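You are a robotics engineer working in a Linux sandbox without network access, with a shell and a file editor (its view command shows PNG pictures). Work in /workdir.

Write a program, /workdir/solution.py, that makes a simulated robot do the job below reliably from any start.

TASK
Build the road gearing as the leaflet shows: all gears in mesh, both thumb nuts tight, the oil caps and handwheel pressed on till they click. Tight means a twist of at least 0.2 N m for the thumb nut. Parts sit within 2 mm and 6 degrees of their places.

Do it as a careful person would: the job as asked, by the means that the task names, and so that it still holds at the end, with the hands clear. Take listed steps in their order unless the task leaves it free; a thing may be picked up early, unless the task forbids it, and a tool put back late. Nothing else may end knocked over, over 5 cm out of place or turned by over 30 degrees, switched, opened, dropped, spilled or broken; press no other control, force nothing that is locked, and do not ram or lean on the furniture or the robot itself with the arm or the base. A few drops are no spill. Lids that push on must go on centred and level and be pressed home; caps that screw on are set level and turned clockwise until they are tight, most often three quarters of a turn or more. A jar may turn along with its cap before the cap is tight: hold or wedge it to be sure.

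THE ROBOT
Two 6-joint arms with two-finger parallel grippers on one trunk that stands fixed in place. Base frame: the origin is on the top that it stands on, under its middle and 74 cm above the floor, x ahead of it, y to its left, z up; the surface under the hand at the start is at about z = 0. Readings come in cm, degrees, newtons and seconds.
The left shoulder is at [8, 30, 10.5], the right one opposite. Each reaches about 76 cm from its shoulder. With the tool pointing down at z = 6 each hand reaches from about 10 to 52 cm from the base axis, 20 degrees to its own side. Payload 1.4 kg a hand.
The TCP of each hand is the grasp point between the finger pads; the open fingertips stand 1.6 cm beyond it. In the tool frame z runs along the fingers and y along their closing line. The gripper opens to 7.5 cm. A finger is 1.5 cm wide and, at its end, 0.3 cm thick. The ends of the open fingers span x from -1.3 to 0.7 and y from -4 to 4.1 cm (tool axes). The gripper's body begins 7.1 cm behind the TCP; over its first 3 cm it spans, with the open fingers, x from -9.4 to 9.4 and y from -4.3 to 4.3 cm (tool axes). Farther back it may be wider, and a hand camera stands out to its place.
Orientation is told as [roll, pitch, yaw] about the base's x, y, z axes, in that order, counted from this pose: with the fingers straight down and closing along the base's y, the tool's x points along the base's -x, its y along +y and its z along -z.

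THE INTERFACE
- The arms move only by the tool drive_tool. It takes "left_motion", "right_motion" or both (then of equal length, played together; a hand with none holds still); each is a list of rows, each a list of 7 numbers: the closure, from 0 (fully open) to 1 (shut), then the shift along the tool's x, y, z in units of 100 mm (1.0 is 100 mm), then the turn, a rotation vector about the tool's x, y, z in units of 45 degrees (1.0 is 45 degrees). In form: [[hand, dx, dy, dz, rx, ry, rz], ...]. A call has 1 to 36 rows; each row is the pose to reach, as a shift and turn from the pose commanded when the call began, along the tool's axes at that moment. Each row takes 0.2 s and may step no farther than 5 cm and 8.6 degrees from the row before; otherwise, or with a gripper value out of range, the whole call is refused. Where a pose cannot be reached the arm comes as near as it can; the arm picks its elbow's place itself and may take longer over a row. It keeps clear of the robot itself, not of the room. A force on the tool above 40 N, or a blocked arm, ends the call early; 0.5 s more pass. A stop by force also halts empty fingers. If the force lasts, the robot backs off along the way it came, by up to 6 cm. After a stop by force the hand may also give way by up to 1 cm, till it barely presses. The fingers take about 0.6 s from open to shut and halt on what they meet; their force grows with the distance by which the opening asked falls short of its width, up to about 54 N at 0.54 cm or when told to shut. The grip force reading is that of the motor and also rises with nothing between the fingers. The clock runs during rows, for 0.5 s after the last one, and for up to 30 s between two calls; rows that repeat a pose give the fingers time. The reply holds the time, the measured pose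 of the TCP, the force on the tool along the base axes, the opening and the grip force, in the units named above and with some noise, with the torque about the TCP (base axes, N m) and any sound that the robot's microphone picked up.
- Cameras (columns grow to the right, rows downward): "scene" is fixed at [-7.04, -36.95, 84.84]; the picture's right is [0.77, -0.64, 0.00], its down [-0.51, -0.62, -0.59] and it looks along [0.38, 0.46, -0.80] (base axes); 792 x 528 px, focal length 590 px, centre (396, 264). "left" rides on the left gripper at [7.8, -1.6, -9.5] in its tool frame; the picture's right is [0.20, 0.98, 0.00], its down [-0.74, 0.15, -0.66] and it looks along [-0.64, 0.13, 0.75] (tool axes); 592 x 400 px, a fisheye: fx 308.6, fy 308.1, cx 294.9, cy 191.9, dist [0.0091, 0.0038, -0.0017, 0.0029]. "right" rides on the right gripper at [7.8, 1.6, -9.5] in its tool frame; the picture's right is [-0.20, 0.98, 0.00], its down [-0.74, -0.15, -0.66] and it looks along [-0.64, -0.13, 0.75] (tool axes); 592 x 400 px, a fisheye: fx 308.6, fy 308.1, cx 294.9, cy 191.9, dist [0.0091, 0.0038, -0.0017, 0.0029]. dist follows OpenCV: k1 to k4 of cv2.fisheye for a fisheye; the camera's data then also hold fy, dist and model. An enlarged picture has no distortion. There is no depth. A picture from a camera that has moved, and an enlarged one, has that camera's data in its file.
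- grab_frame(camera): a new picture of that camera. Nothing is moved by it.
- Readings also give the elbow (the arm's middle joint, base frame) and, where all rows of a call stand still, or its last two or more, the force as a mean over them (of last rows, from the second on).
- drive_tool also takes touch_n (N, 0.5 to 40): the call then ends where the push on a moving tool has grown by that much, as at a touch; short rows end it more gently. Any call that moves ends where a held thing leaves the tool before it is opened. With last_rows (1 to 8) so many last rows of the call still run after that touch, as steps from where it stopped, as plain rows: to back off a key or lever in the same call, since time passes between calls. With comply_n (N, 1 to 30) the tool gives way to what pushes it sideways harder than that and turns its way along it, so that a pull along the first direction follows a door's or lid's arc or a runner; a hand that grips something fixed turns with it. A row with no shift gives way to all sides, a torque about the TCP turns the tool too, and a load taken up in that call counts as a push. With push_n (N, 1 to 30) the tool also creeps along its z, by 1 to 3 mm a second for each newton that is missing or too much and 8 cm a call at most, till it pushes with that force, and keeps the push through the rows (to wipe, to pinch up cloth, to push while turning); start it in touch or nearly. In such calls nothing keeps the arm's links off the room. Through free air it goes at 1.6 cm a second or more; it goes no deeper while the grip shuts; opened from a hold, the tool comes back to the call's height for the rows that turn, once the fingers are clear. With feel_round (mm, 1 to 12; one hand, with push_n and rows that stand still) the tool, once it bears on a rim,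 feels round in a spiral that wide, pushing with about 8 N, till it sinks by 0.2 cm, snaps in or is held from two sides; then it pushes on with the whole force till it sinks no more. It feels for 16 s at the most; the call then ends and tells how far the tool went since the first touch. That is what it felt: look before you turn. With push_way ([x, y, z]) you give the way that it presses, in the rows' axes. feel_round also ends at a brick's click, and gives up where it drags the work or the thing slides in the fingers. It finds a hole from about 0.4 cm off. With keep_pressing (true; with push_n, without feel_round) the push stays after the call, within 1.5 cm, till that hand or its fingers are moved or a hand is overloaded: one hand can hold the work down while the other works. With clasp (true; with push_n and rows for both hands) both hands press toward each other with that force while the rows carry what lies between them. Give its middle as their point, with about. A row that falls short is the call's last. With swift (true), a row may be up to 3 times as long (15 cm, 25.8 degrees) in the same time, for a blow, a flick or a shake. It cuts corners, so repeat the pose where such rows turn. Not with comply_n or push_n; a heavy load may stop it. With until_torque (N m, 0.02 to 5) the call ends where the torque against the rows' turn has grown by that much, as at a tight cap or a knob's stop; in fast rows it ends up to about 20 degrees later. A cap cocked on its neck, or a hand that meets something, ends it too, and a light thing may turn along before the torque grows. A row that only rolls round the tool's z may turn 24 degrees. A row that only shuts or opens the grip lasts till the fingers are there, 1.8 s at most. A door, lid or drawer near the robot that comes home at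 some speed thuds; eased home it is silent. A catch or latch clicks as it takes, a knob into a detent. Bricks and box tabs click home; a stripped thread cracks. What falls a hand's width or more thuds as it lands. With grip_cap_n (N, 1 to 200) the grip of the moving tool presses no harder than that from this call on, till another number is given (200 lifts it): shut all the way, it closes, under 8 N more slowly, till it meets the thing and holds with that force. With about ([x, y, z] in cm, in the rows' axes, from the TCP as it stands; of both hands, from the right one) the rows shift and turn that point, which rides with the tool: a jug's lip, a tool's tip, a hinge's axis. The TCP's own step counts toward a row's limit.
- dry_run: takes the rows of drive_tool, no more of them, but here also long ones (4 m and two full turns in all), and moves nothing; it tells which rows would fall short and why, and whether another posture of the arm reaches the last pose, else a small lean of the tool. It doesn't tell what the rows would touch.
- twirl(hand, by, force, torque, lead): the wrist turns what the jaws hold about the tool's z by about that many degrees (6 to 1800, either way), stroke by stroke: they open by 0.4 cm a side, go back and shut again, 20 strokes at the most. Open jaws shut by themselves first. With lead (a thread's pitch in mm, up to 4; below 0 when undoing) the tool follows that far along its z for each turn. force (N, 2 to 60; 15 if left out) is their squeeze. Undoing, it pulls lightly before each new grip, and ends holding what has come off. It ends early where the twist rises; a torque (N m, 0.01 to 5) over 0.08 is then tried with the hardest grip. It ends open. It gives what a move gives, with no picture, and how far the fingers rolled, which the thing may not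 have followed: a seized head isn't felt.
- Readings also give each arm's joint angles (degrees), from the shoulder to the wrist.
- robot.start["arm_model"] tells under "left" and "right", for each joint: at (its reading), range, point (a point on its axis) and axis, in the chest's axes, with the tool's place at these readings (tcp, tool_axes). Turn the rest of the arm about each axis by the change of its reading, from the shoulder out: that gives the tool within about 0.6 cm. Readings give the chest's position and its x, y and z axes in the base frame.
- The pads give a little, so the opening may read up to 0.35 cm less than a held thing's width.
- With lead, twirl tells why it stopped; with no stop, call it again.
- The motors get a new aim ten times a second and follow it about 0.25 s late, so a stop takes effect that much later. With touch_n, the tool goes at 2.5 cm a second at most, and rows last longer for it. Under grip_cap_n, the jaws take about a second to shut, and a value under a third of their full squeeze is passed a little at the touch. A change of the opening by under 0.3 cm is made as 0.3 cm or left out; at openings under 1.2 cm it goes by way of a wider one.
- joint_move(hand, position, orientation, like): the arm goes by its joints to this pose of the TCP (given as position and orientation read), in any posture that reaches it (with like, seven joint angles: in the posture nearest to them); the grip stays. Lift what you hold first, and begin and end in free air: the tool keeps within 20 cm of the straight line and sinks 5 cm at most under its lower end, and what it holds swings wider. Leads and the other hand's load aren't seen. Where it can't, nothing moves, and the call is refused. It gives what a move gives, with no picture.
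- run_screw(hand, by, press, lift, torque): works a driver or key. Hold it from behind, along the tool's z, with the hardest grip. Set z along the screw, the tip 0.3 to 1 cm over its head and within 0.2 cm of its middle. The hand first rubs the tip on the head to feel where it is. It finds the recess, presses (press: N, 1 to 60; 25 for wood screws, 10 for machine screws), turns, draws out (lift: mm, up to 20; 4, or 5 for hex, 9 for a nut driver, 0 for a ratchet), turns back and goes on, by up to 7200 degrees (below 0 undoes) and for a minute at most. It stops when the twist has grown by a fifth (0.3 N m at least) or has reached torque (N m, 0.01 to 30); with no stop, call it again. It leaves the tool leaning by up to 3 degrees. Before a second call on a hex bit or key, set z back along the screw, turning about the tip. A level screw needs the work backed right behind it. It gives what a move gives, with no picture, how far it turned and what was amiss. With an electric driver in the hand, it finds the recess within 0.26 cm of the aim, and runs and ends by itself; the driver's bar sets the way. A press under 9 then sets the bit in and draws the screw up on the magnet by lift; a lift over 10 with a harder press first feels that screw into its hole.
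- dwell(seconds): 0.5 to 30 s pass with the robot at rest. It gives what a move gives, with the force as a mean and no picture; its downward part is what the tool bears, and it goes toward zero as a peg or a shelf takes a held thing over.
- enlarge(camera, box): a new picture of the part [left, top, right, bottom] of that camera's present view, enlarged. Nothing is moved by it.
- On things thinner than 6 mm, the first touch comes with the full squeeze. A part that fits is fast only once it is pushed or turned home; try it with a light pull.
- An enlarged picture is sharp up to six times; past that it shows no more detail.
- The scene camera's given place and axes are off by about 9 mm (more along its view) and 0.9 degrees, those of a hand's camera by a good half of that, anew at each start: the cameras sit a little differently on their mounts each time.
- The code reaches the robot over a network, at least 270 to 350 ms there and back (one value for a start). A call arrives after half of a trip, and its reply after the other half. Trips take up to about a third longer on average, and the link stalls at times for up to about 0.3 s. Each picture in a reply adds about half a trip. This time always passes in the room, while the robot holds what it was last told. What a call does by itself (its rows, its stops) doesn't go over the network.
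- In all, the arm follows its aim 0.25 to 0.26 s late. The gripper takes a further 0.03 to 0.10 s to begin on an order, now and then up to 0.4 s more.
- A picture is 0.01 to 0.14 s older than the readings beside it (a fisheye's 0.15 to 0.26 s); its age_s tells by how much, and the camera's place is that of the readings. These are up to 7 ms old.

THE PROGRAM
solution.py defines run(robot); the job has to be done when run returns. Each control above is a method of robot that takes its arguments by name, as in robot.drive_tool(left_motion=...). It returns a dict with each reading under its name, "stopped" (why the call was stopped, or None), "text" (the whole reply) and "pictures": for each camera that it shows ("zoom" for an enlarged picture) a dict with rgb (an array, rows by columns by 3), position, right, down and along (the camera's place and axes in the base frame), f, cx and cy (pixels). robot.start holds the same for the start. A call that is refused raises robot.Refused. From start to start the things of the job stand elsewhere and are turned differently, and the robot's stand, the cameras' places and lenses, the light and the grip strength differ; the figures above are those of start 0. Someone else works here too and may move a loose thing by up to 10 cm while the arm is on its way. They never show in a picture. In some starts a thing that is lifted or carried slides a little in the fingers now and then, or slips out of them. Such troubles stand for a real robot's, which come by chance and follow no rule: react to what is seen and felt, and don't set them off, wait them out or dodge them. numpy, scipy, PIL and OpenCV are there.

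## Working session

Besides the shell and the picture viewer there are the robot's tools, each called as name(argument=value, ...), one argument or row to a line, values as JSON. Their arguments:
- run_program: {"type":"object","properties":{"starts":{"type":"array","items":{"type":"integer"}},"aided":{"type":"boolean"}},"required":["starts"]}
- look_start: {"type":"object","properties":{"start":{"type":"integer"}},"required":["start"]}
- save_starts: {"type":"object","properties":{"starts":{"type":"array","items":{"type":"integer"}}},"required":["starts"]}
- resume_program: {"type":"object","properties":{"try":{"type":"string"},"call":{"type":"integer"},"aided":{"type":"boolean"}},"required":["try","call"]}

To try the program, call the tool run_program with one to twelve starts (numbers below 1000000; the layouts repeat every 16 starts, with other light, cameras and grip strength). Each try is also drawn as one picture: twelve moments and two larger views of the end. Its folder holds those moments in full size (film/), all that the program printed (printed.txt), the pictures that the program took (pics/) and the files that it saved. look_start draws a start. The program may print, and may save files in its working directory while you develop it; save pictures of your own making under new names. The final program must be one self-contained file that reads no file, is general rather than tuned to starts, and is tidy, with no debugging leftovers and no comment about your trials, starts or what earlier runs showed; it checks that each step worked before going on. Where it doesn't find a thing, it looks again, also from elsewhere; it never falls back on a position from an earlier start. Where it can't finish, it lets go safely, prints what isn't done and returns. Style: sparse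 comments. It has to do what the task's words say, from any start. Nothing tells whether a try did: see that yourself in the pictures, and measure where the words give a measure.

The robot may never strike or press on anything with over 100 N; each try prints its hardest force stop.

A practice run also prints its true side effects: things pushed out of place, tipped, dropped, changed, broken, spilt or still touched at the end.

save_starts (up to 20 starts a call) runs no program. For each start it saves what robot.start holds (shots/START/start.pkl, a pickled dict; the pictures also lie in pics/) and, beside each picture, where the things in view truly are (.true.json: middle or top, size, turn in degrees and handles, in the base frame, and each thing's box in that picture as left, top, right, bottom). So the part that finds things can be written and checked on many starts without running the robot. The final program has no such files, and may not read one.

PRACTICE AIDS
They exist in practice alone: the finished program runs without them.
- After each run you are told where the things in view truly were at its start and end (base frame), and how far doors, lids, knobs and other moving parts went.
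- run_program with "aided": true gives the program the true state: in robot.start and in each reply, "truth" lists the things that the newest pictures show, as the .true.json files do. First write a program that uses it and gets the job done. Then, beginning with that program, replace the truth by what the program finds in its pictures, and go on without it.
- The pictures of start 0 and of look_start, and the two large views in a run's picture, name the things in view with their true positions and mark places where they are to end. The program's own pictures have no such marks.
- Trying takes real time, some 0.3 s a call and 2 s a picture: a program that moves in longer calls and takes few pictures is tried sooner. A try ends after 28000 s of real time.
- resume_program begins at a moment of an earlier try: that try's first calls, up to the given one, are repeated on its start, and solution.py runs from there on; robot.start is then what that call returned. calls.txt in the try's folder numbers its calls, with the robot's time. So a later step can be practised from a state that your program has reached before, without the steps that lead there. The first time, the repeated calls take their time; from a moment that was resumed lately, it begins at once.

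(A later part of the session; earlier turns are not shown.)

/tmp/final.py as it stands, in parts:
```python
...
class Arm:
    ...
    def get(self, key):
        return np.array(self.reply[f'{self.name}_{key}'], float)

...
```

```bash
cd /workdir && ./final /tmp/final.py && awk 'length>140{c++} END{print c}' /tmp/final.py && awk 'length>130{c++} END{print c}' /tmp/final.py && awk 'length>120{c++} END{print c}' /tmp/final.py && for f in src/[0-9]*.py; do awk -v f=$f 'length>145 && $0 !~ /^ *\[?(log|note)\(/ {print f":"NR": "$0}' $f; done; head -30 /tmp/final.py
```

```text
unused in rim_grasps {'kind'}
unused in edges {'step', 'eye'}
once: ['__add__', 'run']
undefined: set() lines 2951 widest 170
25
76
140
src/45_parts.py:146: PINION = Turned('pinion shaft', 'yellow grey bright', [(0, 0), (0.44, 0), (0.6, 0.16), (0.6, 1.55), (1.2, 1.55), (1.2, 2.45), (0.9, 2.45), (0.9, 5.5),
src/45_parts.py:157: WHEEL = Turned('handwheel', 'red', [(0.62, 0.08), (0.7, 0), (0.94, 0), (1, 0.06), (1, 1.2), (1.89, 1.2), (1.96, 1), (2.33, 1), (2.4, 1.07), (2.4, 1.77),
src/55_plan.py:118:     mast = Solid([drum(5.4, 0, 4), drum(4.6, 4, 10), rod(np.array([1, 0, 5.0]), np.array([-16, 0, 70.0]), 2.8, 0), slab([-12, 0, 68], [4, 6, 4])])
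src/59_stray.py:77:         self.usual = {k: np.mean([len(outline_of(k, view)(T).X) for T in shifted(all_postures(kind, 8), target)]) + 1 for k in (kind, kind.blurred)}
src/60_hands.py:207:         alike = sorted((p for p in doubtful if set(p.kind.colours) & set(kind.colours)), key=lambda p: (p.kind is not kind, 0 if near is None else norm(p.centre - near)))
src/60_hands.py:423:     costs = (np.arccos(-poses[:, 2, 2].clip(-1, 1)) / (35 * DEG)) ** 2 + np.abs(y) / 2 + 3 * np.abs(askew) + np.abs(s[:, 2]) + 0.5 * s[:, 4] * ~by_faces
src/60_hands.py:674:             return locate(view, kind, T, [0.4, 0.1, 0.4, 0.02, swing, 0.02], [0.15, 0.06, 0.12, 0.012, 0.6 * swing, 0.012], blocked, tool[:3, :3])
src/70_job.py:176:             if fit.score > kind.likely and norm(off[:2]) < 0.35 and (-0.9 if kind is NUT else -0.4) < off[2] < 0.35 and tilt * max(kind.extent, 4) < 0.45:
"""Builds the road gearing of the leaflet with two arms and their hand cameras.

Lengths are in cm. The world frame lies on the table under the middle of the bed plate,
with y along the row of bushes toward the pinion end.
"""
import contextlib
import copy
import functools
import itertools
from dataclasses import dataclass

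import cv2
import numpy as np
from scipy.ndimage import gaussian_filter1d
from scipy.sparse.csgraph import dijkstra
from scipy.spatial.transform import Rotation

cv2.setNumThreads(1)
EX, EY, EZ = np.eye(3)
DOWN = np.diag([-1.0, 1.0, -1.0])
DEG = np.pi / 180


class Trouble(Exception):
    """A step did not work."""


# ---------------------------------------------------------------- geometry

def norm(v):
```

```bash
cd /workdir && python3 -c "import black" 2>&1 | tail -1; cat > exp/wrap.py <<'EOF'
# wraps over-long lines of a file (AST stays the same)
import sys, ast, tokenize, io, re
LIM = 120
def tokens(src):
    out = {}; stack = []
    for t in tokenize.generate_tokens(io.StringIO(src).readline):
        if t.type == tokenize.OP and t.string in ')]}': stack.pop()
        out.setdefault(t.start[0], []).append((t, list(stack)))
        if t.type == tokenize.OP and t.string in '([{': stack.append(t.end)
    return out
def breaks(line, toks):
    res = []; fs = 0
    for k, (t, stack) in enumerate(toks):
        if not stack or k == 0: continue
        prev = toks[k - 1][0]
        if prev.string == ',' and prev.type == tokenize.OP: pen = 2
        elif t.string == 'for' and t.type == tokenize.NAME: pen = 0
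        elif t.string == 'if' and t.type == tokenize.NAME: pen = 1.5
        elif t.string == 'else': pen = 1.2
        elif t.string == 'or': pen = 1.6
        elif t.string == 'and': pen = 1.8
        elif t.string in '+-|&' and t.type == tokenize.OP and line[t.start[1] - 1] == ' ' and line[t.end[1]] == ' ': pen = 3
        elif t.string in ('*', '@', '/') and t.type == tokenize.OP and line[t.start[1] - 1] == ' ' and line[t.end[1]] == ' ': pen = 4.5
        else: continue
        if prev.string == ',' and 'for' in [x.string for x, s in toks[max(k - 6, 0):k] if s == stack] and 'in' in [x.string for x, s in toks[k:k + 6] if s == stack] and 'in' not in [x.string for x, s in toks[max(k-6,0):k] if s == stack]: continue
        if prev.string == ',' and 'lambda' in [x.string for x, s in toks[max(k - 4, 0):k]]: continue
        col, ind = t.start[1], stack[-1][1]
        a, b = line[:col].rstrip(), ' ' * ind + line[col:]
        if len(a) > LIM or len(b) >= len(line): continue
        res.append((4 * len(stack) + pen + 12 * (len(b) > LIM) + abs(len(a) - 100) / 60 + 3 * (len(line) - col < 14), a, b))
    return res
def parenthesised(line):
    m = re.match(r'^(\s*(?:if|elif|while) )(.*):$', line)
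    if m: return f'{m[1]}({m[2]}):'
    m = re.match(r'^(\s*return )(.*)$', line) or re.match(r'^(\s*[\w., \[\]]+? [-+*&|]?= )(.*)$', line)
    return m and f'{m[1]}({m[2]})'
def wrap(src):
    tree = ast.dump(ast.parse(src)); skip = set()
    for _ in range(2000):
        lines = src.split('\n')
        n = next((n for n, l in enumerate(lines) if len(l) > LIM and l not in skip), None)
        if n is None: break
        line = lines[n]; toks = tokens(src).get(n + 1, [])
        if re.match(r'\s*\[?(log|note)\(', line) or '"""' in line or line.lstrip().startswith('#'): skip.add(line); continue
        opts = breaks(line, toks); alt = parenthesised(line) if toks and not toks[0][1] and toks[-1][0].type == tokenize.NEWLINE else None
        if alt:
            s2 = '\n'.join(lines[:n] + [alt] + lines[n + 1:])
            try:
                if ast.dump(ast.parse(s2)) == tree:
                    opts += [(c + 1.2, a, b) for c, a, b in breaks(alt, tokens(s2)[n + 1]) if not a.endswith(',')and c < 22]
            except SyntaxError: pass
        if not opts: skip.add(line); continue
        _, a, b = min(opts)
        if a.lstrip().startswith(('if (', 'elif (')) and len(b) - len(b.lstrip()) == len(a) - len(a.lstrip()) + 4 and len(b) + 4 <= LIM: b = '    ' + b
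        src = '\n'.join(lines[:n] + [a, b] + lines[n + 1:])
    assert ast.dump(ast.parse(src)) == tree
    return src
if __name__ == '__main__':
    s = open(sys.argv[1]).read(); open(sys.argv[2], 'w').write(wrap(s))
EOF
python3 exp/wrap.py /tmp/final.py /tmp/final2.py; awk 'length>120' /tmp/final2.py | cut -c1-170; wc -l /tmp/final2.py; diff /tmp/final.py /tmp/final2.py | grep '^>' | cut -c3- | sed -n 1,150p
```

```text
ModuleNotFoundError: No module named 'black'
        """Corrects the view and the arm's pose by the bed plate, if enough of it shows. Gives the doubt that is left."""
        """Comes down on T till points of the tool are where they belong, with the joints lagging as they will farther down."""
        """Slides layers of (solid, evidence) over the chart in each of the turns. Gives the best area of evidence and its pose."""
        """Finds the bed, and by it where the robot and the scene camera stand in the world. False if too little of it shows."""
        """Finds the leaflet's stand by the best sight of it so far. False if that shows less than least of its lower edge."""
        """Identifies what a view shows beside the known things, at first only the block; enlarged(points, margin) gives closer pictures."""
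        """For each of some similar poses: the edges that it explains, and how much more of the part's colour lies inside it than round it."""
    """The search for a part, however it lies, in several views of a place. Homes are poses in which it sits in a hole or on a pin."""
        """Swings the parked arms to where they hide least of the table, or these points, from the scene camera; or to a stance of that rank."""
        """Looks for a part round the target from three sides. If it is there, however it lies, it replaces the guesses."""
    """One grasp that takes a part from the pose start to goal: a seat's, a spare place on the table, or None for the other hand."""
    """Tool poses strewn widely over a part at T. With each: how the shut fingers hold it, the width, the opening and a cost."""
    """The other hand's grasps on an arm's load, in the part's frame, that keep farthest from the fingers on it; and the width held."""
    """Sets of postures in which to lay down a part that is at T. A squat one is let go aslant, to fall the rest of a quarter turn."""
        """Where to let a part that is held so touch the table as near to upright as can be, and the tool's pose there."""
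        """A plan that takes a part from an awkward place by any grasp at all, give nearer to other things than usual."""
        """Measures how the load sits in the fingers, in which it may have slid or swung. False if it can't be made out."""
        """Brings points of the tool to their places at T by sight, since the joints' play doesn't show in their readings."""
        """Pushes the load plumb down at T, where a slanted hand would else slide off. Gives how far from there it ends."""
3072 /tmp/final2.py
        self.drums = [(r, low if low > 0.2 else 0, high if high < self.height - 0.2 else self.height)
                      for r, low, high in drums]
        self.skin = np.concatenate([np.zeros((1, 3))]
                                   + [r * ring(around(int(8 + 4 * r))) + z * EZ for r, low, high in self.drums
        self.blurred = Turned(name, colours, [(r + 0.3 * (r in self.roots), z) for r, z in outline],
                              grips) if wheels else self
            inside |= (z > low + 0.03) & (z < high
                                          - 0.03) & (rise > -0.4) & (r * np.abs(wrap(heading(X), 2 * np.pi / n)) < half)
    skin = np.concatenate([grid([-1.2, 1.2], np.linspace(-13.8, 13.6, 44), [0, 0.8]),
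                           grid([-0.8, 0.8], BUSH_Y[1:], [1.48])])
        rim = np.concatenate([np.sign(ring(t)) * (self.half - 0.8) + 0.8 * ring(t) + self.middle[1] * EY,
                              grid([-1.2, 1.2], y, [0])])
        parts = [(long, np.tile(EX, (80, 1))), (short, np.tile(EY, (40, 1)))] + [circle_edges(c, 0.7, 18)
                                                                                 for c in self.holes]
AXLE = Turned('stub axle', 'grey', [(0, 0), (0.44, 0), (0.6, 0.16), (0.6, 6.34), (0.44, 6.5), (0, 6.5)],
              [5.2, 4.2, 3.25], two_ended=True)
PINION = Turned('pinion shaft', 'yellow grey bright',
                [(0, 0), (0.44, 0), (0.6, 0.16), (0.6, 1.55), (1.2, 1.55), (1.2, 2.45), (0.9, 2.45), (0.9, 5.5),
DOUBLE = Turned('double gear', 'grey',
                bored([(3.2, 0), (3.2, 0.9), (1.2, 0.9), (1.2, 2), (1, 2), (1, 3.1), (0.95, 3.15)], 0.62), [2.88],
FINAL = Turned('final drive gear', 'grey', bored([(3.2, 0), (3.2, 0.9), (1.1, 0.9), (1.1, 2.1), (1.05, 2.15)], 0.62),
               [1.8], [(28, 0, 0.9)])
CAP = Turned('oil cap', 'yellow bright',
             [(0, 0), (0.5, 0), (0.6, 0.1), (0.6, 0.6), (0.75, 0.6), (0.85, 0.69), (0.85, 1.71), (0.76, 1.8),
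WHEEL = Turned('handwheel', 'red', [(0.62, 0.08), (0.7, 0), (0.94, 0), (1, 0.06), (1, 1.2), (1.89, 1.2),
                                    (1.96, 1), (2.33, 1), (2.4, 1.07), (2.4, 1.77),
                                    (2.33, 1.84), (1.96, 1.84), (1.89, 1.63), (1, 1.63), (0.9, 1.84),
                                    (0, 1.84), (0, 1.5), (0.62, 1.5)], [1.5])
        fits += [fit_from(T, reaches)] + [fit_from(shifted(fits[0].T, view.T[:3, :3] @ d), reaches[[1, 2, 2]])
                                          for d in 0.1 * ring(around(6))]
        self.root = pose(p=np.add([*model['point'][0][:2], model['point'][1][2]],
                                  [0, 0, robot.start['chest position'][2]]))
        return np.stack([(apply(self.forward(q + 1e-5 * d), point) - here) @ force for d in np.eye(6)],
                        -1) / (1e-5 * STIFFNESS)
            view = View(self.robot.enlarge(camera=self.name, box=[int(round(b)) for b in box])['pictures']['zoom'],
                        self)
        fit = sight_bed(view, doubt, [40, 25, 14, 7, 4, 2.5, 2] if vague else [12, 6, 3.5, 2.5, 2], np.eye(4)
                        if rough is None else rough)
        lead = LAG * np.clip(np.diff(path, axis=0) / np.abs(np.diff(path, axis=0)).max(1, initial=1e-9)[:, None] * 12,
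                             -1, 1)
FINGER_GUARD = np.array([[-0.6, 0, 0, 0.8], [-3.4, 0.6, -2.8, 0.9], [0.1, 0.5, -2.6, 0.9],
                         [-5.2, 0.9, -5.3, 1.5], [0, 1.4, -5.6, 1.2],
BODY_GUARD = np.array([[-7.7, 3.1, -7.8, 1], [-0.9, 2.7, -7.8, 1.4], [-7.4, 0.7, -8.3, 2.5],
                       [-4.4, 0.5, -8.4, 3.3], [-5, 0, -16.6, 3]])
        for y, yaw, pitch, back in itertools.product((0.5, 3.0, -2.0), (90, -90), range(-30, 31, 6),
                                                     (-0.5, -0.1, 0.3, 0.5)):
    fits = [(kind.solid.distance(apply(G, balls(w + 0.7)[:, :3])) - balls(w + 0.7)[:, 3]).min() > 0.12
            for G, w, *_ in rows]
        own = np.min([to_box(P + root[2] * EZ, FOOT_GUARD) - 3.2,
                      to_box(P @ spin(EZ, Q[:, 0]) - EX, [0.6, 3.8, 0.6]) - 2.3,
        rest = np.min([to_box(other, FOOT_GUARD) - 3.2,
                       corner_distance(norm(other[..., :2]) - 4.1, np.abs(other[..., 2] - root[2]) - 0.6) - 2.3,
    mast = Solid([drum(5.4, 0, 4), drum(4.6, 4, 10), rod(np.array([1, 0, 5.0]), np.array([-16, 0, 70.0]), 2.8, 0),
                  slab([-12, 0, 68], [4, 6, 4])])
    return (Solid([drum(4.6, -z, 2), slab([0, 0, 0.2 - z], [3.9, 10.2, 0.2])])
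            + mast.at(pose(p=[-x, -y, -z]))).at(arm.base())
    shoulder, crook, elbow, wrist, hand, motor = apply(arm.base(),
                                                       [SHOULDER * ring(true[0]), crook, *limbs[[2, 7, 9, 10]]])
    return (Solid([rod(shoulder, elbow, 4.6, 3), rod(elbow, crook, 5.8, 3.8), rod(crook, wrist, 5, 3.5),
                   rod(wrist, hand, 5, 3),
    at_ends, own_at_ends, corners = room(arm, ends, solid, gap,
                                         True), self_room(arm, ends, gap), [[0, 0, 1.6], [8, 0, -10], [-9, 0, -8]]
    stops = [Q - angle * DEG * np.eye(6)[1] for Q in [ends] + lifted
             for angle in ((10, 22, 36) if Q is ends else (0, 16))]
    strewn = ends[0] + share * (goal - ends[0]) + spread * rng.normal([0, -14, -8, 0, 0, 0],
                                                                      [14, 14, 14, 25, 22, 25], (500, 6)) * DEG
        return [X
                for X in (self.P[(labels == k) & odd] for k in range(1, count)) if 0.8 < len(X) * self.step ** 2 < 150]
            cv2.fillConvexPoly(mask, cv2.convexHull(np.clip(4 * self.behind(X), -3e4, 3e4).round().astype(np.int32)),
                               1, shift=2)
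            total = sum(cv2.filter2D(np.float32(evidence * self.seen), -1, np.float32(self.stamp(solid.at(T))),
                                     borderType=cv2.BORDER_CONSTANT)
LEAFLET_BERTH = (Solid([slab([0.5, 0, 18], [0.5, 23, 14.5])]).at(pose(spin(EY, 26 * DEG)))
                 + Solid([slab([16, 0, 13], [6, 23, 13])]))
            best = min(best, (steps[clear.argmax(), 2] + 0.1 * abs(drop), shifted(S, steps[clear.argmax()])),
                       key=lambda b: b[0])
        return [p for p in self.parts if not (p.seat or p.moves)
                and sum(q.kind is p.kind for q in self.parts) > KIT[p.kind]]
        return any(p.kind is kind and lies(kind, p.T) == lies(kind, T) and norm(p.centre - apply(T, kind.middle)) < 1.5
                   for p in self.refuted)
            J = np.stack([untwist(inv(view.T) @ twist(1e-4 * d) @ view.T) / 1e-4
                          for d in np.diag([1, 1, 0, 0, 0, 3 * DEG])], 1)
            fits.append(sight_bed(view, np.diag([1, 1, 1.5, DEG, DEG, DEG]) ** 2 + J @ J.T,
                                  [30, 20, 16, 12, 9, 7, 4, 2.5, 2], rough=16))
        layers = (Solid([slab([0, 0, 1], [0, 21, 1])]).at(LEAN),
                  paper), (Solid([slab([-0.8, 0, 0], [0.8, 21, 0])]), -paper)
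            self.furniture, self.marks, self.berth = (self.furniture + LEAFLET.at(T), self.marks
                                                      + LEAFLET.at(T), LEAFLET_BERTH.at(T))
        area, T = chart.scan([(sheet_at(2, BLOCK.half),
                               (chart.shows['wood'] - 0.5 * chart.shows['bare']) * chart.open)], yaws(4))
        fit = max((locate(close, BLOCK, T @ turn, [2, 2, 0, 0, 0, 0.08], [1.5, 1.5, 0.01, 0.001, 0.001, 0.1],
                          self.blocker(close), effort=1500)
        shown = close.shows(close.project(apply(fit.T,
                                                grid(np.linspace(-12, 12, 13), np.linspace(-6, 6, 7), [2])))).mean()
            self.rest = T if area > 12 else pose(long_axes(BRIDGE, bridge.T) @ spin(EZ, np.pi / 2),
                                                 bridge.centre * [1, 1, 0])
            return float(((matches[kind] - plain)[inner].sum() - 1.5 * lit[swell(whole, 5) & ~whole].sum())
                         / inner.sum())
                guesses.append((likeness(kind, T) + 0.1 * np.log(max(area, 0.1)),
                                shifted(T, (eye - T[:3, 3]) * level / eye[2]), kind))
        guesses = sorted((g for g in guesses if g[0] > 0.3 and (view.arm or not self.was_refuted(g[2], g[1]))),
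                         key=lambda g: -g[0])[:6]
            worth = fit.score + 0.5 * likeness(kind, fit.T) - 0.12 * (kind is not PINION
                                                                      and lies(kind, T) != (kind in (CAP, BRIDGE)))
        fits = [locate(view, kind, T, [0.8, 0.8, 0, span, span, span], [0.6, 0.6, 0.15, *[0.07 + span / 2] * 3],
                       blocked, effort=effort)
    rim = (np.concatenate([kind.outline, np.stack([r, low], 1), np.stack([r, high], 1)])
           - [0, weight @ (low + high) / 2 / weight.sum()])
        if len(kept) < n and all(norm(apply(T - S, kind.middle)) > apart or angle_between(T[:3, 2], S[:3, 2]) > angle
                                 for _, S in kept):
        self.usual = {k: np.mean([len(outline_of(k, view)(T).X) for T in shifted(all_postures(kind, 8), target)]) + 1
                      for k in (kind, kind.blurred)}
        return self.view.sample(self.chart.behind(X), cv2.GaussianBlur(self.colour, (0, 0), blur / self.chart.step)
                                if blur else self.colour)
        covered = (kind.solid.distance(beside[:, :, None] + np.linspace(-2, 2, 17)[:, None] * kind.radius
                                       * ray[:, None], 0.1) < 0.05).any(2)
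        return ((edges - 0.15) * (len(c.X) / self.usual[kind]) ** 0.7
                + 0.6 * self.colour_at(apply(poses, beside.reshape(-1, 3))) @ weight.ravel())
        rare = (np.abs(poses[..., 2, 2]) > 0.5 if self.kind is CAP
                else (poses[..., 2, 2] < -0.5) & bool(self.kind.wheels))
        return np.min([odd] + [np.maximum(norm(apply(poses - T, self.kind.skin)).mean(-1) - 0.65, -0.08)
                               for T in self.homes], 0)
        across, up = np.arange(-self.reach - kind.extent - 1, self.reach + kind.extent + 1,
                               step), np.arange(-5, 18, step)
        centres = np.flatnonzero((gap < kind.extent + 0.4) & (P[:, 2] > 0.2) & (P[:, 2] < 13)
                                 & (np.abs(P - target)[:, :2].max(1) < self.reach))
                merits = np.mean([clue.merits(kind.blurred, poses, 0.8 * step) for clue in self.clues],
                                 0) - 0.2 * abs(unrest(kind, T))
        return list(poses(lines[0]) @ (yaws(180, 360)[:, None] @ pose(spin(EY, around(12)))).reshape(-1, 4, 4)
                    @ pose(p=-BRIDGE.middle))
            merits = np.mean([clue.merits(kind.blurred, poses, blur, clue.blocked) for clue in self.clues],
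                             0) - self.oddness(poses)
            sound = (1.5 * np.clip(fit.score + fit.support - 1.1, 0, 0.4) if kind in (DOUBLE, FINAL)
                     else (fit.support - 0.6) * (kind is BRIDGE))
        found += [self.polished(T, True)
                  for T in [T for T in rough if abs(T[2, 2]) < 0.25 and abs(unrest(kind, T)) < 15 * DEG][:3]]
            if (borne and norm(apply(R - T, kind.skin)).mean() < (0.3 if level else self.leeway + 0.1)
                    and abs(unrest(kind, T)) < 12 * DEG):
        uv = view.project(grid(np.arange(2, 58, 2), np.arange(-46, 48, 2), [1]) if points is None
                          else apply(inv(self.arms[0].station), points))
            stances = [self.stance(arm, swing, bends) for bends in ((-12, 78, 62), (12, 52, 65))
                       for swing in (48, 22, 70, 90, 115)]
            hidden = [view.sample(uv, view.cover(arm_solid(arm, q).at(inv(arm.station))))[view.inside(uv)].mean()
                      for q in stances]
        for target in itertools.takewhile(lambda _: self.missing(),
                                          itertools.chain([p.centre for p in doubtful], self.blind_spots())):
        walls = [slab([far + 20, 0, 40], [20, 150, 40]), slab([40, left + 20, 11], [60, 20, 11]),
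                 slab([40, right - 20, 11], [60, 20, 11])]
            cost = reach_costs(arm, poses, self.solid().widened(1.0), np.full(len(R), FULL_GAP),
                               (0.0, -1.0)) + 2 * A[:, 3]
```

```bash
cd /workdir && cp -r src bak/src_o && sed -i 's/^LIM = 120/LIM = 132/; s/abs(len(a) - 100)/abs(len(a) - 105)/' exp/wrap.py && for f in src/[0-9]*.py; do python3 exp/wrap.py $f $f; done; diff -r bak/src_o src | grep -E '^(>|diff)' | sed 's/^> //; s/^diff.* src/## src/' ; ./final /tmp/final.py; awk 'length>132' /tmp/final.py
```

```text
## src/45_parts.py
        rim = np.concatenate([np.sign(ring(t)) * (self.half - 0.8) + 0.8 * ring(t) + self.middle[1] * EY,
                              grid([-1.2, 1.2], y, [0])])
AXLE = Turned('stub axle', 'grey', [(0, 0), (0.44, 0), (0.6, 0.16), (0.6, 6.34), (0.44, 6.5), (0, 6.5)],
              [5.2, 4.2, 3.25], two_ended=True)
PINION = Turned('pinion shaft', 'yellow grey bright',
                [(0, 0), (0.44, 0), (0.6, 0.16), (0.6, 1.55), (1.2, 1.55), (1.2, 2.45), (0.9, 2.45), (0.9, 5.5),
DOUBLE = Turned('double gear', 'grey',
                bored([(3.2, 0), (3.2, 0.9), (1.2, 0.9), (1.2, 2), (1, 2), (1, 3.1), (0.95, 3.15)], 0.62), [2.88],
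FINAL = Turned('final drive gear', 'grey', bored([(3.2, 0), (3.2, 0.9), (1.1, 0.9), (1.1, 2.1), (1.05, 2.15)], 0.62),
               [1.8], [(28, 0, 0.9)])
CAP = Turned('oil cap', 'yellow bright',
             [(0, 0), (0.5, 0), (0.6, 0.1), (0.6, 0.6), (0.75, 0.6), (0.85, 0.69), (0.85, 1.71), (0.76, 1.8),
WHEEL = Turned('handwheel', 'red',
               [(0.62, 0.08), (0.7, 0), (0.94, 0), (1, 0.06), (1, 1.2), (1.89, 1.2), (1.96, 1), (2.33, 1), (2.4, 1.07), (2.4, 1.77),
                                    (2.33, 1.84), (1.96, 1.84), (1.89, 1.63), (1, 1.63), (0.9, 1.84),
                (0, 1.84), (0, 1.5), (0.62, 1.5)], [1.5])
        fits += [fit_from(T, reaches)] + [fit_from(shifted(fits[0].T, view.T[:3, :3] @ d), reaches[[1, 2, 2]])
                                          for d in 0.1 * ring(around(6))]
## src/50_arm.py
        fit = sight_bed(view, doubt, [40, 25, 14, 7, 4, 2.5, 2] if vague else [12, 6, 3.5, 2.5, 2], np.eye(4)
                        if rough is None else rough)
## src/55_plan.py
FINGER_GUARD = np.array([[-0.6, 0, 0, 0.8], [-3.4, 0.6, -2.8, 0.9], [0.1, 0.5, -2.6, 0.9], [-5.2, 0.9, -5.3, 1.5],
                         [0, 1.4, -5.6, 1.2],
BODY_GUARD = np.array([[-7.7, 3.1, -7.8, 1], [-0.9, 2.7, -7.8, 1.4], [-7.4, 0.7, -8.3, 2.5], [-4.4, 0.5, -8.4, 3.3],
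                       [-5, 0, -16.6, 3]])
        rest = np.min([to_box(other, FOOT_GUARD) - 3.2,
                       corner_distance(norm(other[..., :2]) - 4.1, np.abs(other[..., 2] - root[2]) - 0.6) - 2.3,
    mast = Solid([drum(5.4, 0, 4), drum(4.6, 4, 10), rod(np.array([1, 0, 5.0]), np.array([-16, 0, 70.0]), 2.8, 0),
                  slab([-12, 0, 68], [4, 6, 4])])
    at_ends, own_at_ends, corners = room(arm, ends, solid, gap, True), self_room(arm, ends, gap), [[0, 0, 1.6],
                                                                                                   [8, 0, -10], [-9, 0, -8]]
    strewn = ends[0] + share * (goal - ends[0]) + spread * rng.normal([0, -14, -8, 0, 0, 0],
                                                                      [14, 14, 14, 25, 22, 25], (500, 6)) * DEG
## src/57_chart.py
            total = sum(cv2.filter2D(np.float32(evidence * self.seen), -1, np.float32(self.stamp(solid.at(T))),
                                     borderType=cv2.BORDER_CONSTANT)
## src/58_bench.py
        return any(p.kind is kind and lies(kind, p.T) == lies(kind, T) and norm(p.centre - apply(T, kind.middle)) < 1.5
                   for p in self.refuted)
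            fits.append(sight_bed(view, np.diag([1, 1, 1.5, DEG, DEG, DEG]) ** 2 + J @ J.T,
                                  [30, 20, 16, 12, 9, 7, 4, 2.5, 2], rough=16))
        fit = max((locate(close, BLOCK, T @ turn, [2, 2, 0, 0, 0, 0.08], [1.5, 1.5, 0.01, 0.001, 0.001, 0.1],
                          self.blocker(close), effort=1500)
                guesses.append((likeness(kind, T) + 0.1 * np.log(max(area, 0.1)),
                                shifted(T, (eye - T[:3, 3]) * level / eye[2]), kind))
        guesses = sorted((g for g in guesses if g[0] > 0.3 and (view.arm or not self.was_refuted(g[2], g[1]))),
                         key=lambda g: -g[0])[:6]
            worth = fit.score + 0.5 * likeness(kind, fit.T) - 0.12 * (kind is not PINION
                                                                      and lies(kind, T) != (kind in (CAP, BRIDGE)))
        fits = [locate(view, kind, T, [0.8, 0.8, 0, span, span, span], [0.6, 0.6, 0.15, *[0.07 + span / 2] * 3],
                       blocked, effort=effort)
## src/59_stray.py
    rim = np.concatenate([kind.outline, np.stack([r, low], 1), np.stack([r, high], 1)]) - [0,
                                                                                           weight @ (low + high) / 2 / weight.sum()]
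        if len(kept) < n and all(norm(apply(T - S, kind.middle)) > apart or angle_between(T[:3, 2], S[:3, 2]) > angle
                                 for _, S in kept):
        self.usual = {k: np.mean([len(outline_of(k, view)(T).X) for T in shifted(all_postures(kind, 8), target)]) + 1
                      for k in (kind, kind.blurred)}
        return self.view.sample(self.chart.behind(X), cv2.GaussianBlur(self.colour, (0, 0), blur / self.chart.step) if blur
                                else self.colour)
        covered = (kind.solid.distance(beside[:, :, None] + np.linspace(-2, 2, 17)[:, None] * kind.radius * ray[:, None],
                                       0.1) < 0.05).any(2)
        return ((edges - 0.15) * (len(c.X) / self.usual[kind]) ** 0.7
                + 0.6 * self.colour_at(apply(poses, beside.reshape(-1, 3))) @ weight.ravel())
        centres = np.flatnonzero((gap < kind.extent + 0.4) & (P[:, 2] > 0.2) & (P[:, 2] < 13)
                                 & (np.abs(P - target)[:, :2].max(1) < self.reach))
                merits = np.mean([clue.merits(kind.blurred, poses, 0.8 * step) for clue in self.clues],
                                 0) - 0.2 * abs(unrest(kind, T))
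        return list(poses(lines[0]) @ (yaws(180, 360)[:, None] @ pose(spin(EY, around(12)))).reshape(-1, 4, 4)
                    @ pose(p=-BRIDGE.middle))
            sound = (1.5 * np.clip(fit.score + fit.support - 1.1, 0, 0.4) if kind in (DOUBLE, FINAL)
                     else (fit.support - 0.6) * (kind is BRIDGE))
            if borne and norm(apply(R - T, kind.skin)).mean() < (0.3 if level
                                                                 else self.leeway + 0.1) and abs(unrest(kind, T)) < 12 * DEG:
## src/60_hands.py
        uv = view.project(grid(np.arange(2, 58, 2), np.arange(-46, 48, 2), [1]) if points is None
                          else apply(inv(self.arms[0].station), points))
        for target in itertools.takewhile(lambda _: self.missing(),
                                          itertools.chain([p.centre for p in doubtful], self.blind_spots())):
        walls = [slab([far + 20, 0, 40], [20, 150, 40]), slab([40, left + 20, 11], [60, 20, 11]),
                 slab([40, right - 20, 11], [60, 20, 11])]
            spots += [self.landing(P + 30 * EZ, P)
                      for P in [near, *grid([0], [-10, 0, 10], [0])][:1 if self.charted.view.arm else 4]]
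        alike = sorted((p for p in doubtful if set(p.kind.colours) & set(kind.colours)),
                       key=lambda p: (p.kind is not kind, 0 if near is None else norm(p.centre - near)))
        if merit < max([0.85 if self.was_refuted(kind, T) else 0.66]
                       + [other.fitted(*other.polished(S))[0] for other, S in rivals]):
            fit = refine(view, bridge.T, view.T, doubt, outline_of(BRIDGE, view, self.blocker(view, bridge)),
                         [4, 3, 2, 1.5], noise=0.7)
    usable = ((np.abs(poses[..., 2, 1]) < (0.55 if kind is BRIDGE else 0.16)) & (poses[..., 2, 2] < 0.1)
              & np.reshape(wanted, (-1, 1)))
    costs = ((np.arccos(-poses[:, 2, 2].clip(-1, 1)) / (35 * DEG)) ** 2 + np.abs(y) / 2 + 3 * np.abs(askew)
             + np.abs(s[:, 2]) + 0.5 * s[:, 4] * ~by_faces)
    return part.moves < 5 and not kind.two_ended and kind is not CAP and (hold[2, 2] > 0.5
                                                                          or kind.extent > 3 and abs(hold[1, 2]) > 0.7)
    apart = np.array([(norm(apply(arm.hold @ g, hand[:, None, :3]) - fingers[:, :3]) - hand[:, 3:] - fingers[:, 3]).min()
                      for g in G])
        on_pin = part.kind not in (AXLE,
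                                   PINION) and BED.distance(part.centre * [1, 1, 0] + 3 * EZ) < (2 if part.kind is BRIDGE else 0.3)
                found.append((0.5 * cost.min() + min(onward(goal), 30) + 2 * (lies(kind, goal) != (kind is CAP)),
                              goal, poses[cost.argmin()]))
            cost = 0.2 * reach_costs(arm, there, self.solid(part), np.full(len(A), gap),
                                     (0.0, 3.5)) + (tilt + 3 * falls_back) / (10 * DEG)
            plan = best_plan(part, [way_to_hold(w.arm, kind, T, self.solid(part), 3.0, 1.1, w.cost < np.inf)
                                    for w in puts[part]], puts[part])
        self.homes.setdefault(kind, []).extend([part.T] * (not part.tumbled and not lies(kind, part.T))
                                               + [plan.goal] * bool(plan.seat))
            return locate(view, kind, T, [0.4, 0.1, 0.4, 0.02, swing, 0.02], [0.15, 0.06, 0.12, 0.012, 0.6 * swing, 0.012],
                          blocked, tool[:3, :3])
                fits = [fit for fit in fits if fit.score > best.score + 0.04
                        and kind.solid.at(fit.T).distance(apply(tool, TIP * EZ)) < 0.3]
            best = max([best, *map(fit_from, overturned(kind, best.T))],
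                       key=lambda fit: fit.score - 0.11 * (fit.T[:3, 2] @ tool[:3, 2] > 0.5))
                     lambda X: own(X) | in_fingers(apply(giver.hold @ inv(T), X), giver.gap, 0.05), T[:3, :3],
                     int(700 + 2500 * reach))
## src/70_job.py
            fit = locate(view, kind, part.T, [0.2, 0.2, 1.0 if again else 0.6, 0, 0, 0],
                         [0.08, 0.08, 0.5, 0.04, 0.04, 0.003], blocked)
            if (fit.score > kind.likely and norm(off[:2]) < 0.35 and (-0.9 if kind is NUT else -0.4) < off[2] < 0.35
                    and tilt * max(kind.extent, 4) < 0.45):
                fit = locate(view, kind, part.T, [0.6, 0.6, 0.8, 0.45, 0.45, 0], [0.4, 0.4, 0.6, 0.3, 0.3, 0.003],
                             blocked, effort=5000)
            self.tooth = heading(fit.T[:3, 0]) + (tooth_phase(view, fit.T, kind, kind.wheels[1], blocked)[0]
                                                  if kind is DOUBLE else 0)
unused in rim_grasps {'kind'}
unused in edges {'eye', 'step'}
once: ['__add__', 'run']
undefined: set() lines 3010 widest 144
        """Identifies what a view shows beside the known things, at first only the block; enlarged(points, margin) gives closer pictures."""
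        """For each of some similar poses: the edges that it explains, and how much more of the part's colour lies inside it than round it."""
    """The search for a part, however it lies, in several views of a place. Homes are poses in which it sits in a hole or on a pin."""
        """Swings the parked arms to where they hide least of the table, or these points, from the scene camera; or to a stance of that rank."""
    """The other hand's grasps on an arm's load, in the part's frame, that keep farthest from the fingers on it; and the width held."""
    """Sets of postures in which to lay down a part that is at T. A squat one is let go aslant, to fall the rest of a quarter turn."""
```

```bash
cd /workdir && sed -n 138,168p src/45_parts.py; sed -n 1,14p src/55_plan.py; grep -n -A3 "at_ends, own_at_ends" src/55_plan.py; grep -n -A3 "strewn = ends" src/55_plan.py; grep -n -B1 -A4 "rest = np.min" src/55_plan.py; grep -n -A3 "fit = max((locate(close" src/58_bench.py; grep -n -A3 "fits = \[locate(view, kind, T, \[0.8" src/58_bench.py; grep -n -B2 -A3 "fit = locate(view, kind, T, \[reach\]" src/60_hands.py; grep -n "def edges" -A3 src/45_parts.py
```

```text
    top = outside[-1][1]
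    return [(bore + 0.08, 0), *outside, (bore + 0.08, top), (bore, top - 0.08), (bore, 0.08)]


def tube(radius, height, bore):
    return bored([(radius - 0.05, 0), (radius, 0.05), (radius, height - 0.05), (radius - 0.05, height)], bore)


AXLE = Turned('stub axle', 'grey', [(0, 0), (0.44, 0), (0.6, 0.16), (0.6, 6.34), (0.44, 6.5), (0, 6.5)],
              [5.2, 4.2, 3.25], two_ended=True)
PINION = Turned('pinion shaft', 'yellow grey bright',
                [(0, 0), (0.44, 0), (0.6, 0.16), (0.6, 1.55), (1.2, 1.55), (1.2, 2.45), (0.9, 2.45), (0.9, 5.5),
                                 (0.6, 5.5), (0.6, 7.98), (0.43, 8.15), (0, 8.15)], [6.7, 4.4], [(12, 1.55, 2.45)])
SHORT = Turned('short spacer', 'yellow bright', tube(1, 1, 0.62), [0.85], two_ended=True)
TALL = Turned('tall spacer', 'yellow bright', tube(1, 2, 0.62), [1.2], two_ended=True)
DOUBLE = Turned('double gear', 'grey',
                bored([(3.2, 0), (3.2, 0.9), (1.2, 0.9), (1.2, 2), (1, 2), (1, 3.1), (0.95, 3.15)], 0.62), [2.88],
                [(28, 0, 0.9), (12, 0.9, 2)])
FINAL = Turned('final drive gear', 'grey', bored([(3.2, 0), (3.2, 0.9), (1.1, 0.9), (1.1, 2.1), (1.05, 2.15)], 0.62),
               [1.8], [(28, 0, 0.9)])
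PILLAR = Turned('pillar', 'grey', tube(0.8, 5.2, 0.44), [4.0, 2.6], two_ended=True)
NUT = Turned('thumb nut', 'yellow bright', bored([(0.72, 0), (0.72, 0.55), (1.36, 0.55), (1.36, 1.44)], 0.44), [1.2])
CAP = Turned('oil cap', 'yellow bright',
             [(0, 0), (0.5, 0), (0.6, 0.1), (0.6, 0.6), (0.75, 0.6), (0.85, 0.69), (0.85, 1.71), (0.76, 1.8),
                                          (0.69, 1.8), (0.56, 1.96), (0.38, 2.09), (0.2, 2.16), (0, 2.19)], [1.25])
WHEEL = Turned('handwheel', 'red',
               [(0.62, 0.08), (0.7, 0), (0.94, 0), (1, 0.06), (1, 1.2), (1.89, 1.2), (1.96, 1), (2.33, 1), (2.4, 1.07), (2.4, 1.77),
                                    (2.33, 1.84), (1.96, 1.84), (1.89, 1.63), (1, 1.63), (0.9, 1.84),
                (0, 1.84), (0, 1.5), (0.62, 1.5)], [1.5])
BRIDGE, BLOCK = Bridge(), Block()
BRIDGE.blurred = BRIDGE
# ---------------------------------------------------------------- planning

PAD = np.array([0.02, 0.0, 1.0])
SPINS = pose(spin(EZ, around(24)))
FINGER_GUARD = np.array([[-0.6, 0, 0, 0.8], [-3.4, 0.6, -2.8, 0.9], [0.1, 0.5, -2.6, 0.9], [-5.2, 0.9, -5.3, 1.5],
                         [0, 1.4, -5.6, 1.2],
                         [-8.7, 1.9, -6.3, 0.6]])
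BODY_GUARD = np.array([[-7.7, 3.1, -7.8, 1], [-0.9, 2.7, -7.8, 1.4], [-7.4, 0.7, -8.3, 2.5], [-4.4, 0.5, -8.4, 3.3],
                       [-5, 0, -16.6, 3]])
LENS_GUARD = np.array([[9.3, 1.4, -11.4, 0.5], [8.5, 2.3, -11.2, 0.9]])
FOOT_GUARD = np.array([0.85, 7.75, 4.8])
PAST_MAST = 102 * DEG


167:    at_ends, own_at_ends, corners = room(arm, ends, solid, gap, True), self_room(arm, ends, gap), [[0, 0, 1.6],
168-                                                                                                   [8, 0, -10], [-9, 0, -8]]
169-
170-    def clear(Q, ease):
181:    strewn = ends[0] + share * (goal - ends[0]) + spread * rng.normal([0, -14, -8, 0, 0, 0],
182-                                                                      [14, 14, 14, 25, 22, 25], (500, 6)) * DEG
183-    for count, ease in ((0, 1.0), (200, 1.0), (500, 0.25)):
184-        nodes = np.concatenate(stops + [strewn[:count]])
98-        other = P - root * [1, -1, 0]
99:        rest = np.min([to_box(other, FOOT_GUARD) - 3.2,
100-                       corner_distance(norm(other[..., :2]) - 4.1, np.abs(other[..., 2] - root[2]) - 0.6) - 2.3,
101-                       corner_distance(norm(P[..., :2]) - 5.1, P[..., 2] - 5.6),
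102-                       to_segment(P, [0.3, 0, 8.7], [-17, 0, 70]) - 3.4], 0)
103-        rooms += [d.min(1) + allowance for d in (own - hand[:, 3], rest - r, norm(P[:, -9:, :2]) - 8.6)]
203:        fit = max((locate(close, BLOCK, T @ turn, [2, 2, 0, 0, 0, 0.08], [1.5, 1.5, 0.01, 0.001, 0.001, 0.1],
204-                          self.blocker(close), effort=1500)
205-                   for turn in yaws(180, 360)), key=lambda f: f.score)
206-        shown = close.shows(close.project(apply(fit.T, grid(np.linspace(-12, 12, 13), np.linspace(-6, 6, 7), [2])))).mean()
324:        fits = [locate(view, kind, T, [0.8, 0.8, 0, span, span, span], [0.6, 0.6, 0.15, *[0.07 + span / 2] * 3],
325-                       blocked, effort=effort)
326-                for span, effort in ((0, 700), (0.25, 5000))]
327-        return fits[fits[1].score > fits[0].score + 0.04]
812-        view = self.close_view(taker, kind, T, reach + 1.5)
813-        own, tilt = self.blocker(view), np.array([1, 1, 1 if kind is BRIDGE else 0.01]) * (0.02 + 0.03 * reach)
814:        fit = locate(view, kind, T, [reach] * 3 + [*tilt], [0.6 * reach] * 3 + [*tilt],
815-                     lambda X: own(X) | in_fingers(apply(giver.hold @ inv(T), X), giver.gap, 0.05), T[:3, :3],
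816-                     int(700 + 2500 * reach))
817-        note('spot', view, kind, fit)
84:    def edges(self, eye, step):
85-        parts = [turned_edges(self.outline, eye, step, self.roots)]
86-        for n, low, high in self.wheels[:1]:
87-            near, back = (high - 0.03, low + 0.06) if eye[2] > low else (low + 0.03, high - 0.06)
--
107:    def edges(self, eye, step):
108-        t, y = around(24) + np.pi / 24, np.linspace(-12.9, 12.7, int(np.clip(12 / step, 24, 70)))
109-        rim = np.concatenate([np.sign(ring(t)) * (self.half - 0.8) + 0.8 * ring(t) + self.middle[1] * EY,
110-                              grid([-1.2, 1.2], y, [0])])
--
131:    def edges(self, eye, step):
132-        long, short = grid(np.linspace(-12, 12, 40), [-6, 6], [2]), grid([-12.5, 12.5], np.linspace(-5.6, 5.6, 20), [2])
133-        parts = [(long, np.tile(EX, (80, 1))), (short, np.tile(EY, (40, 1)))] + [circle_edges(c, 0.7, 18) for c in self.holes]
134-        return map(np.concatenate, zip(*parts))
```

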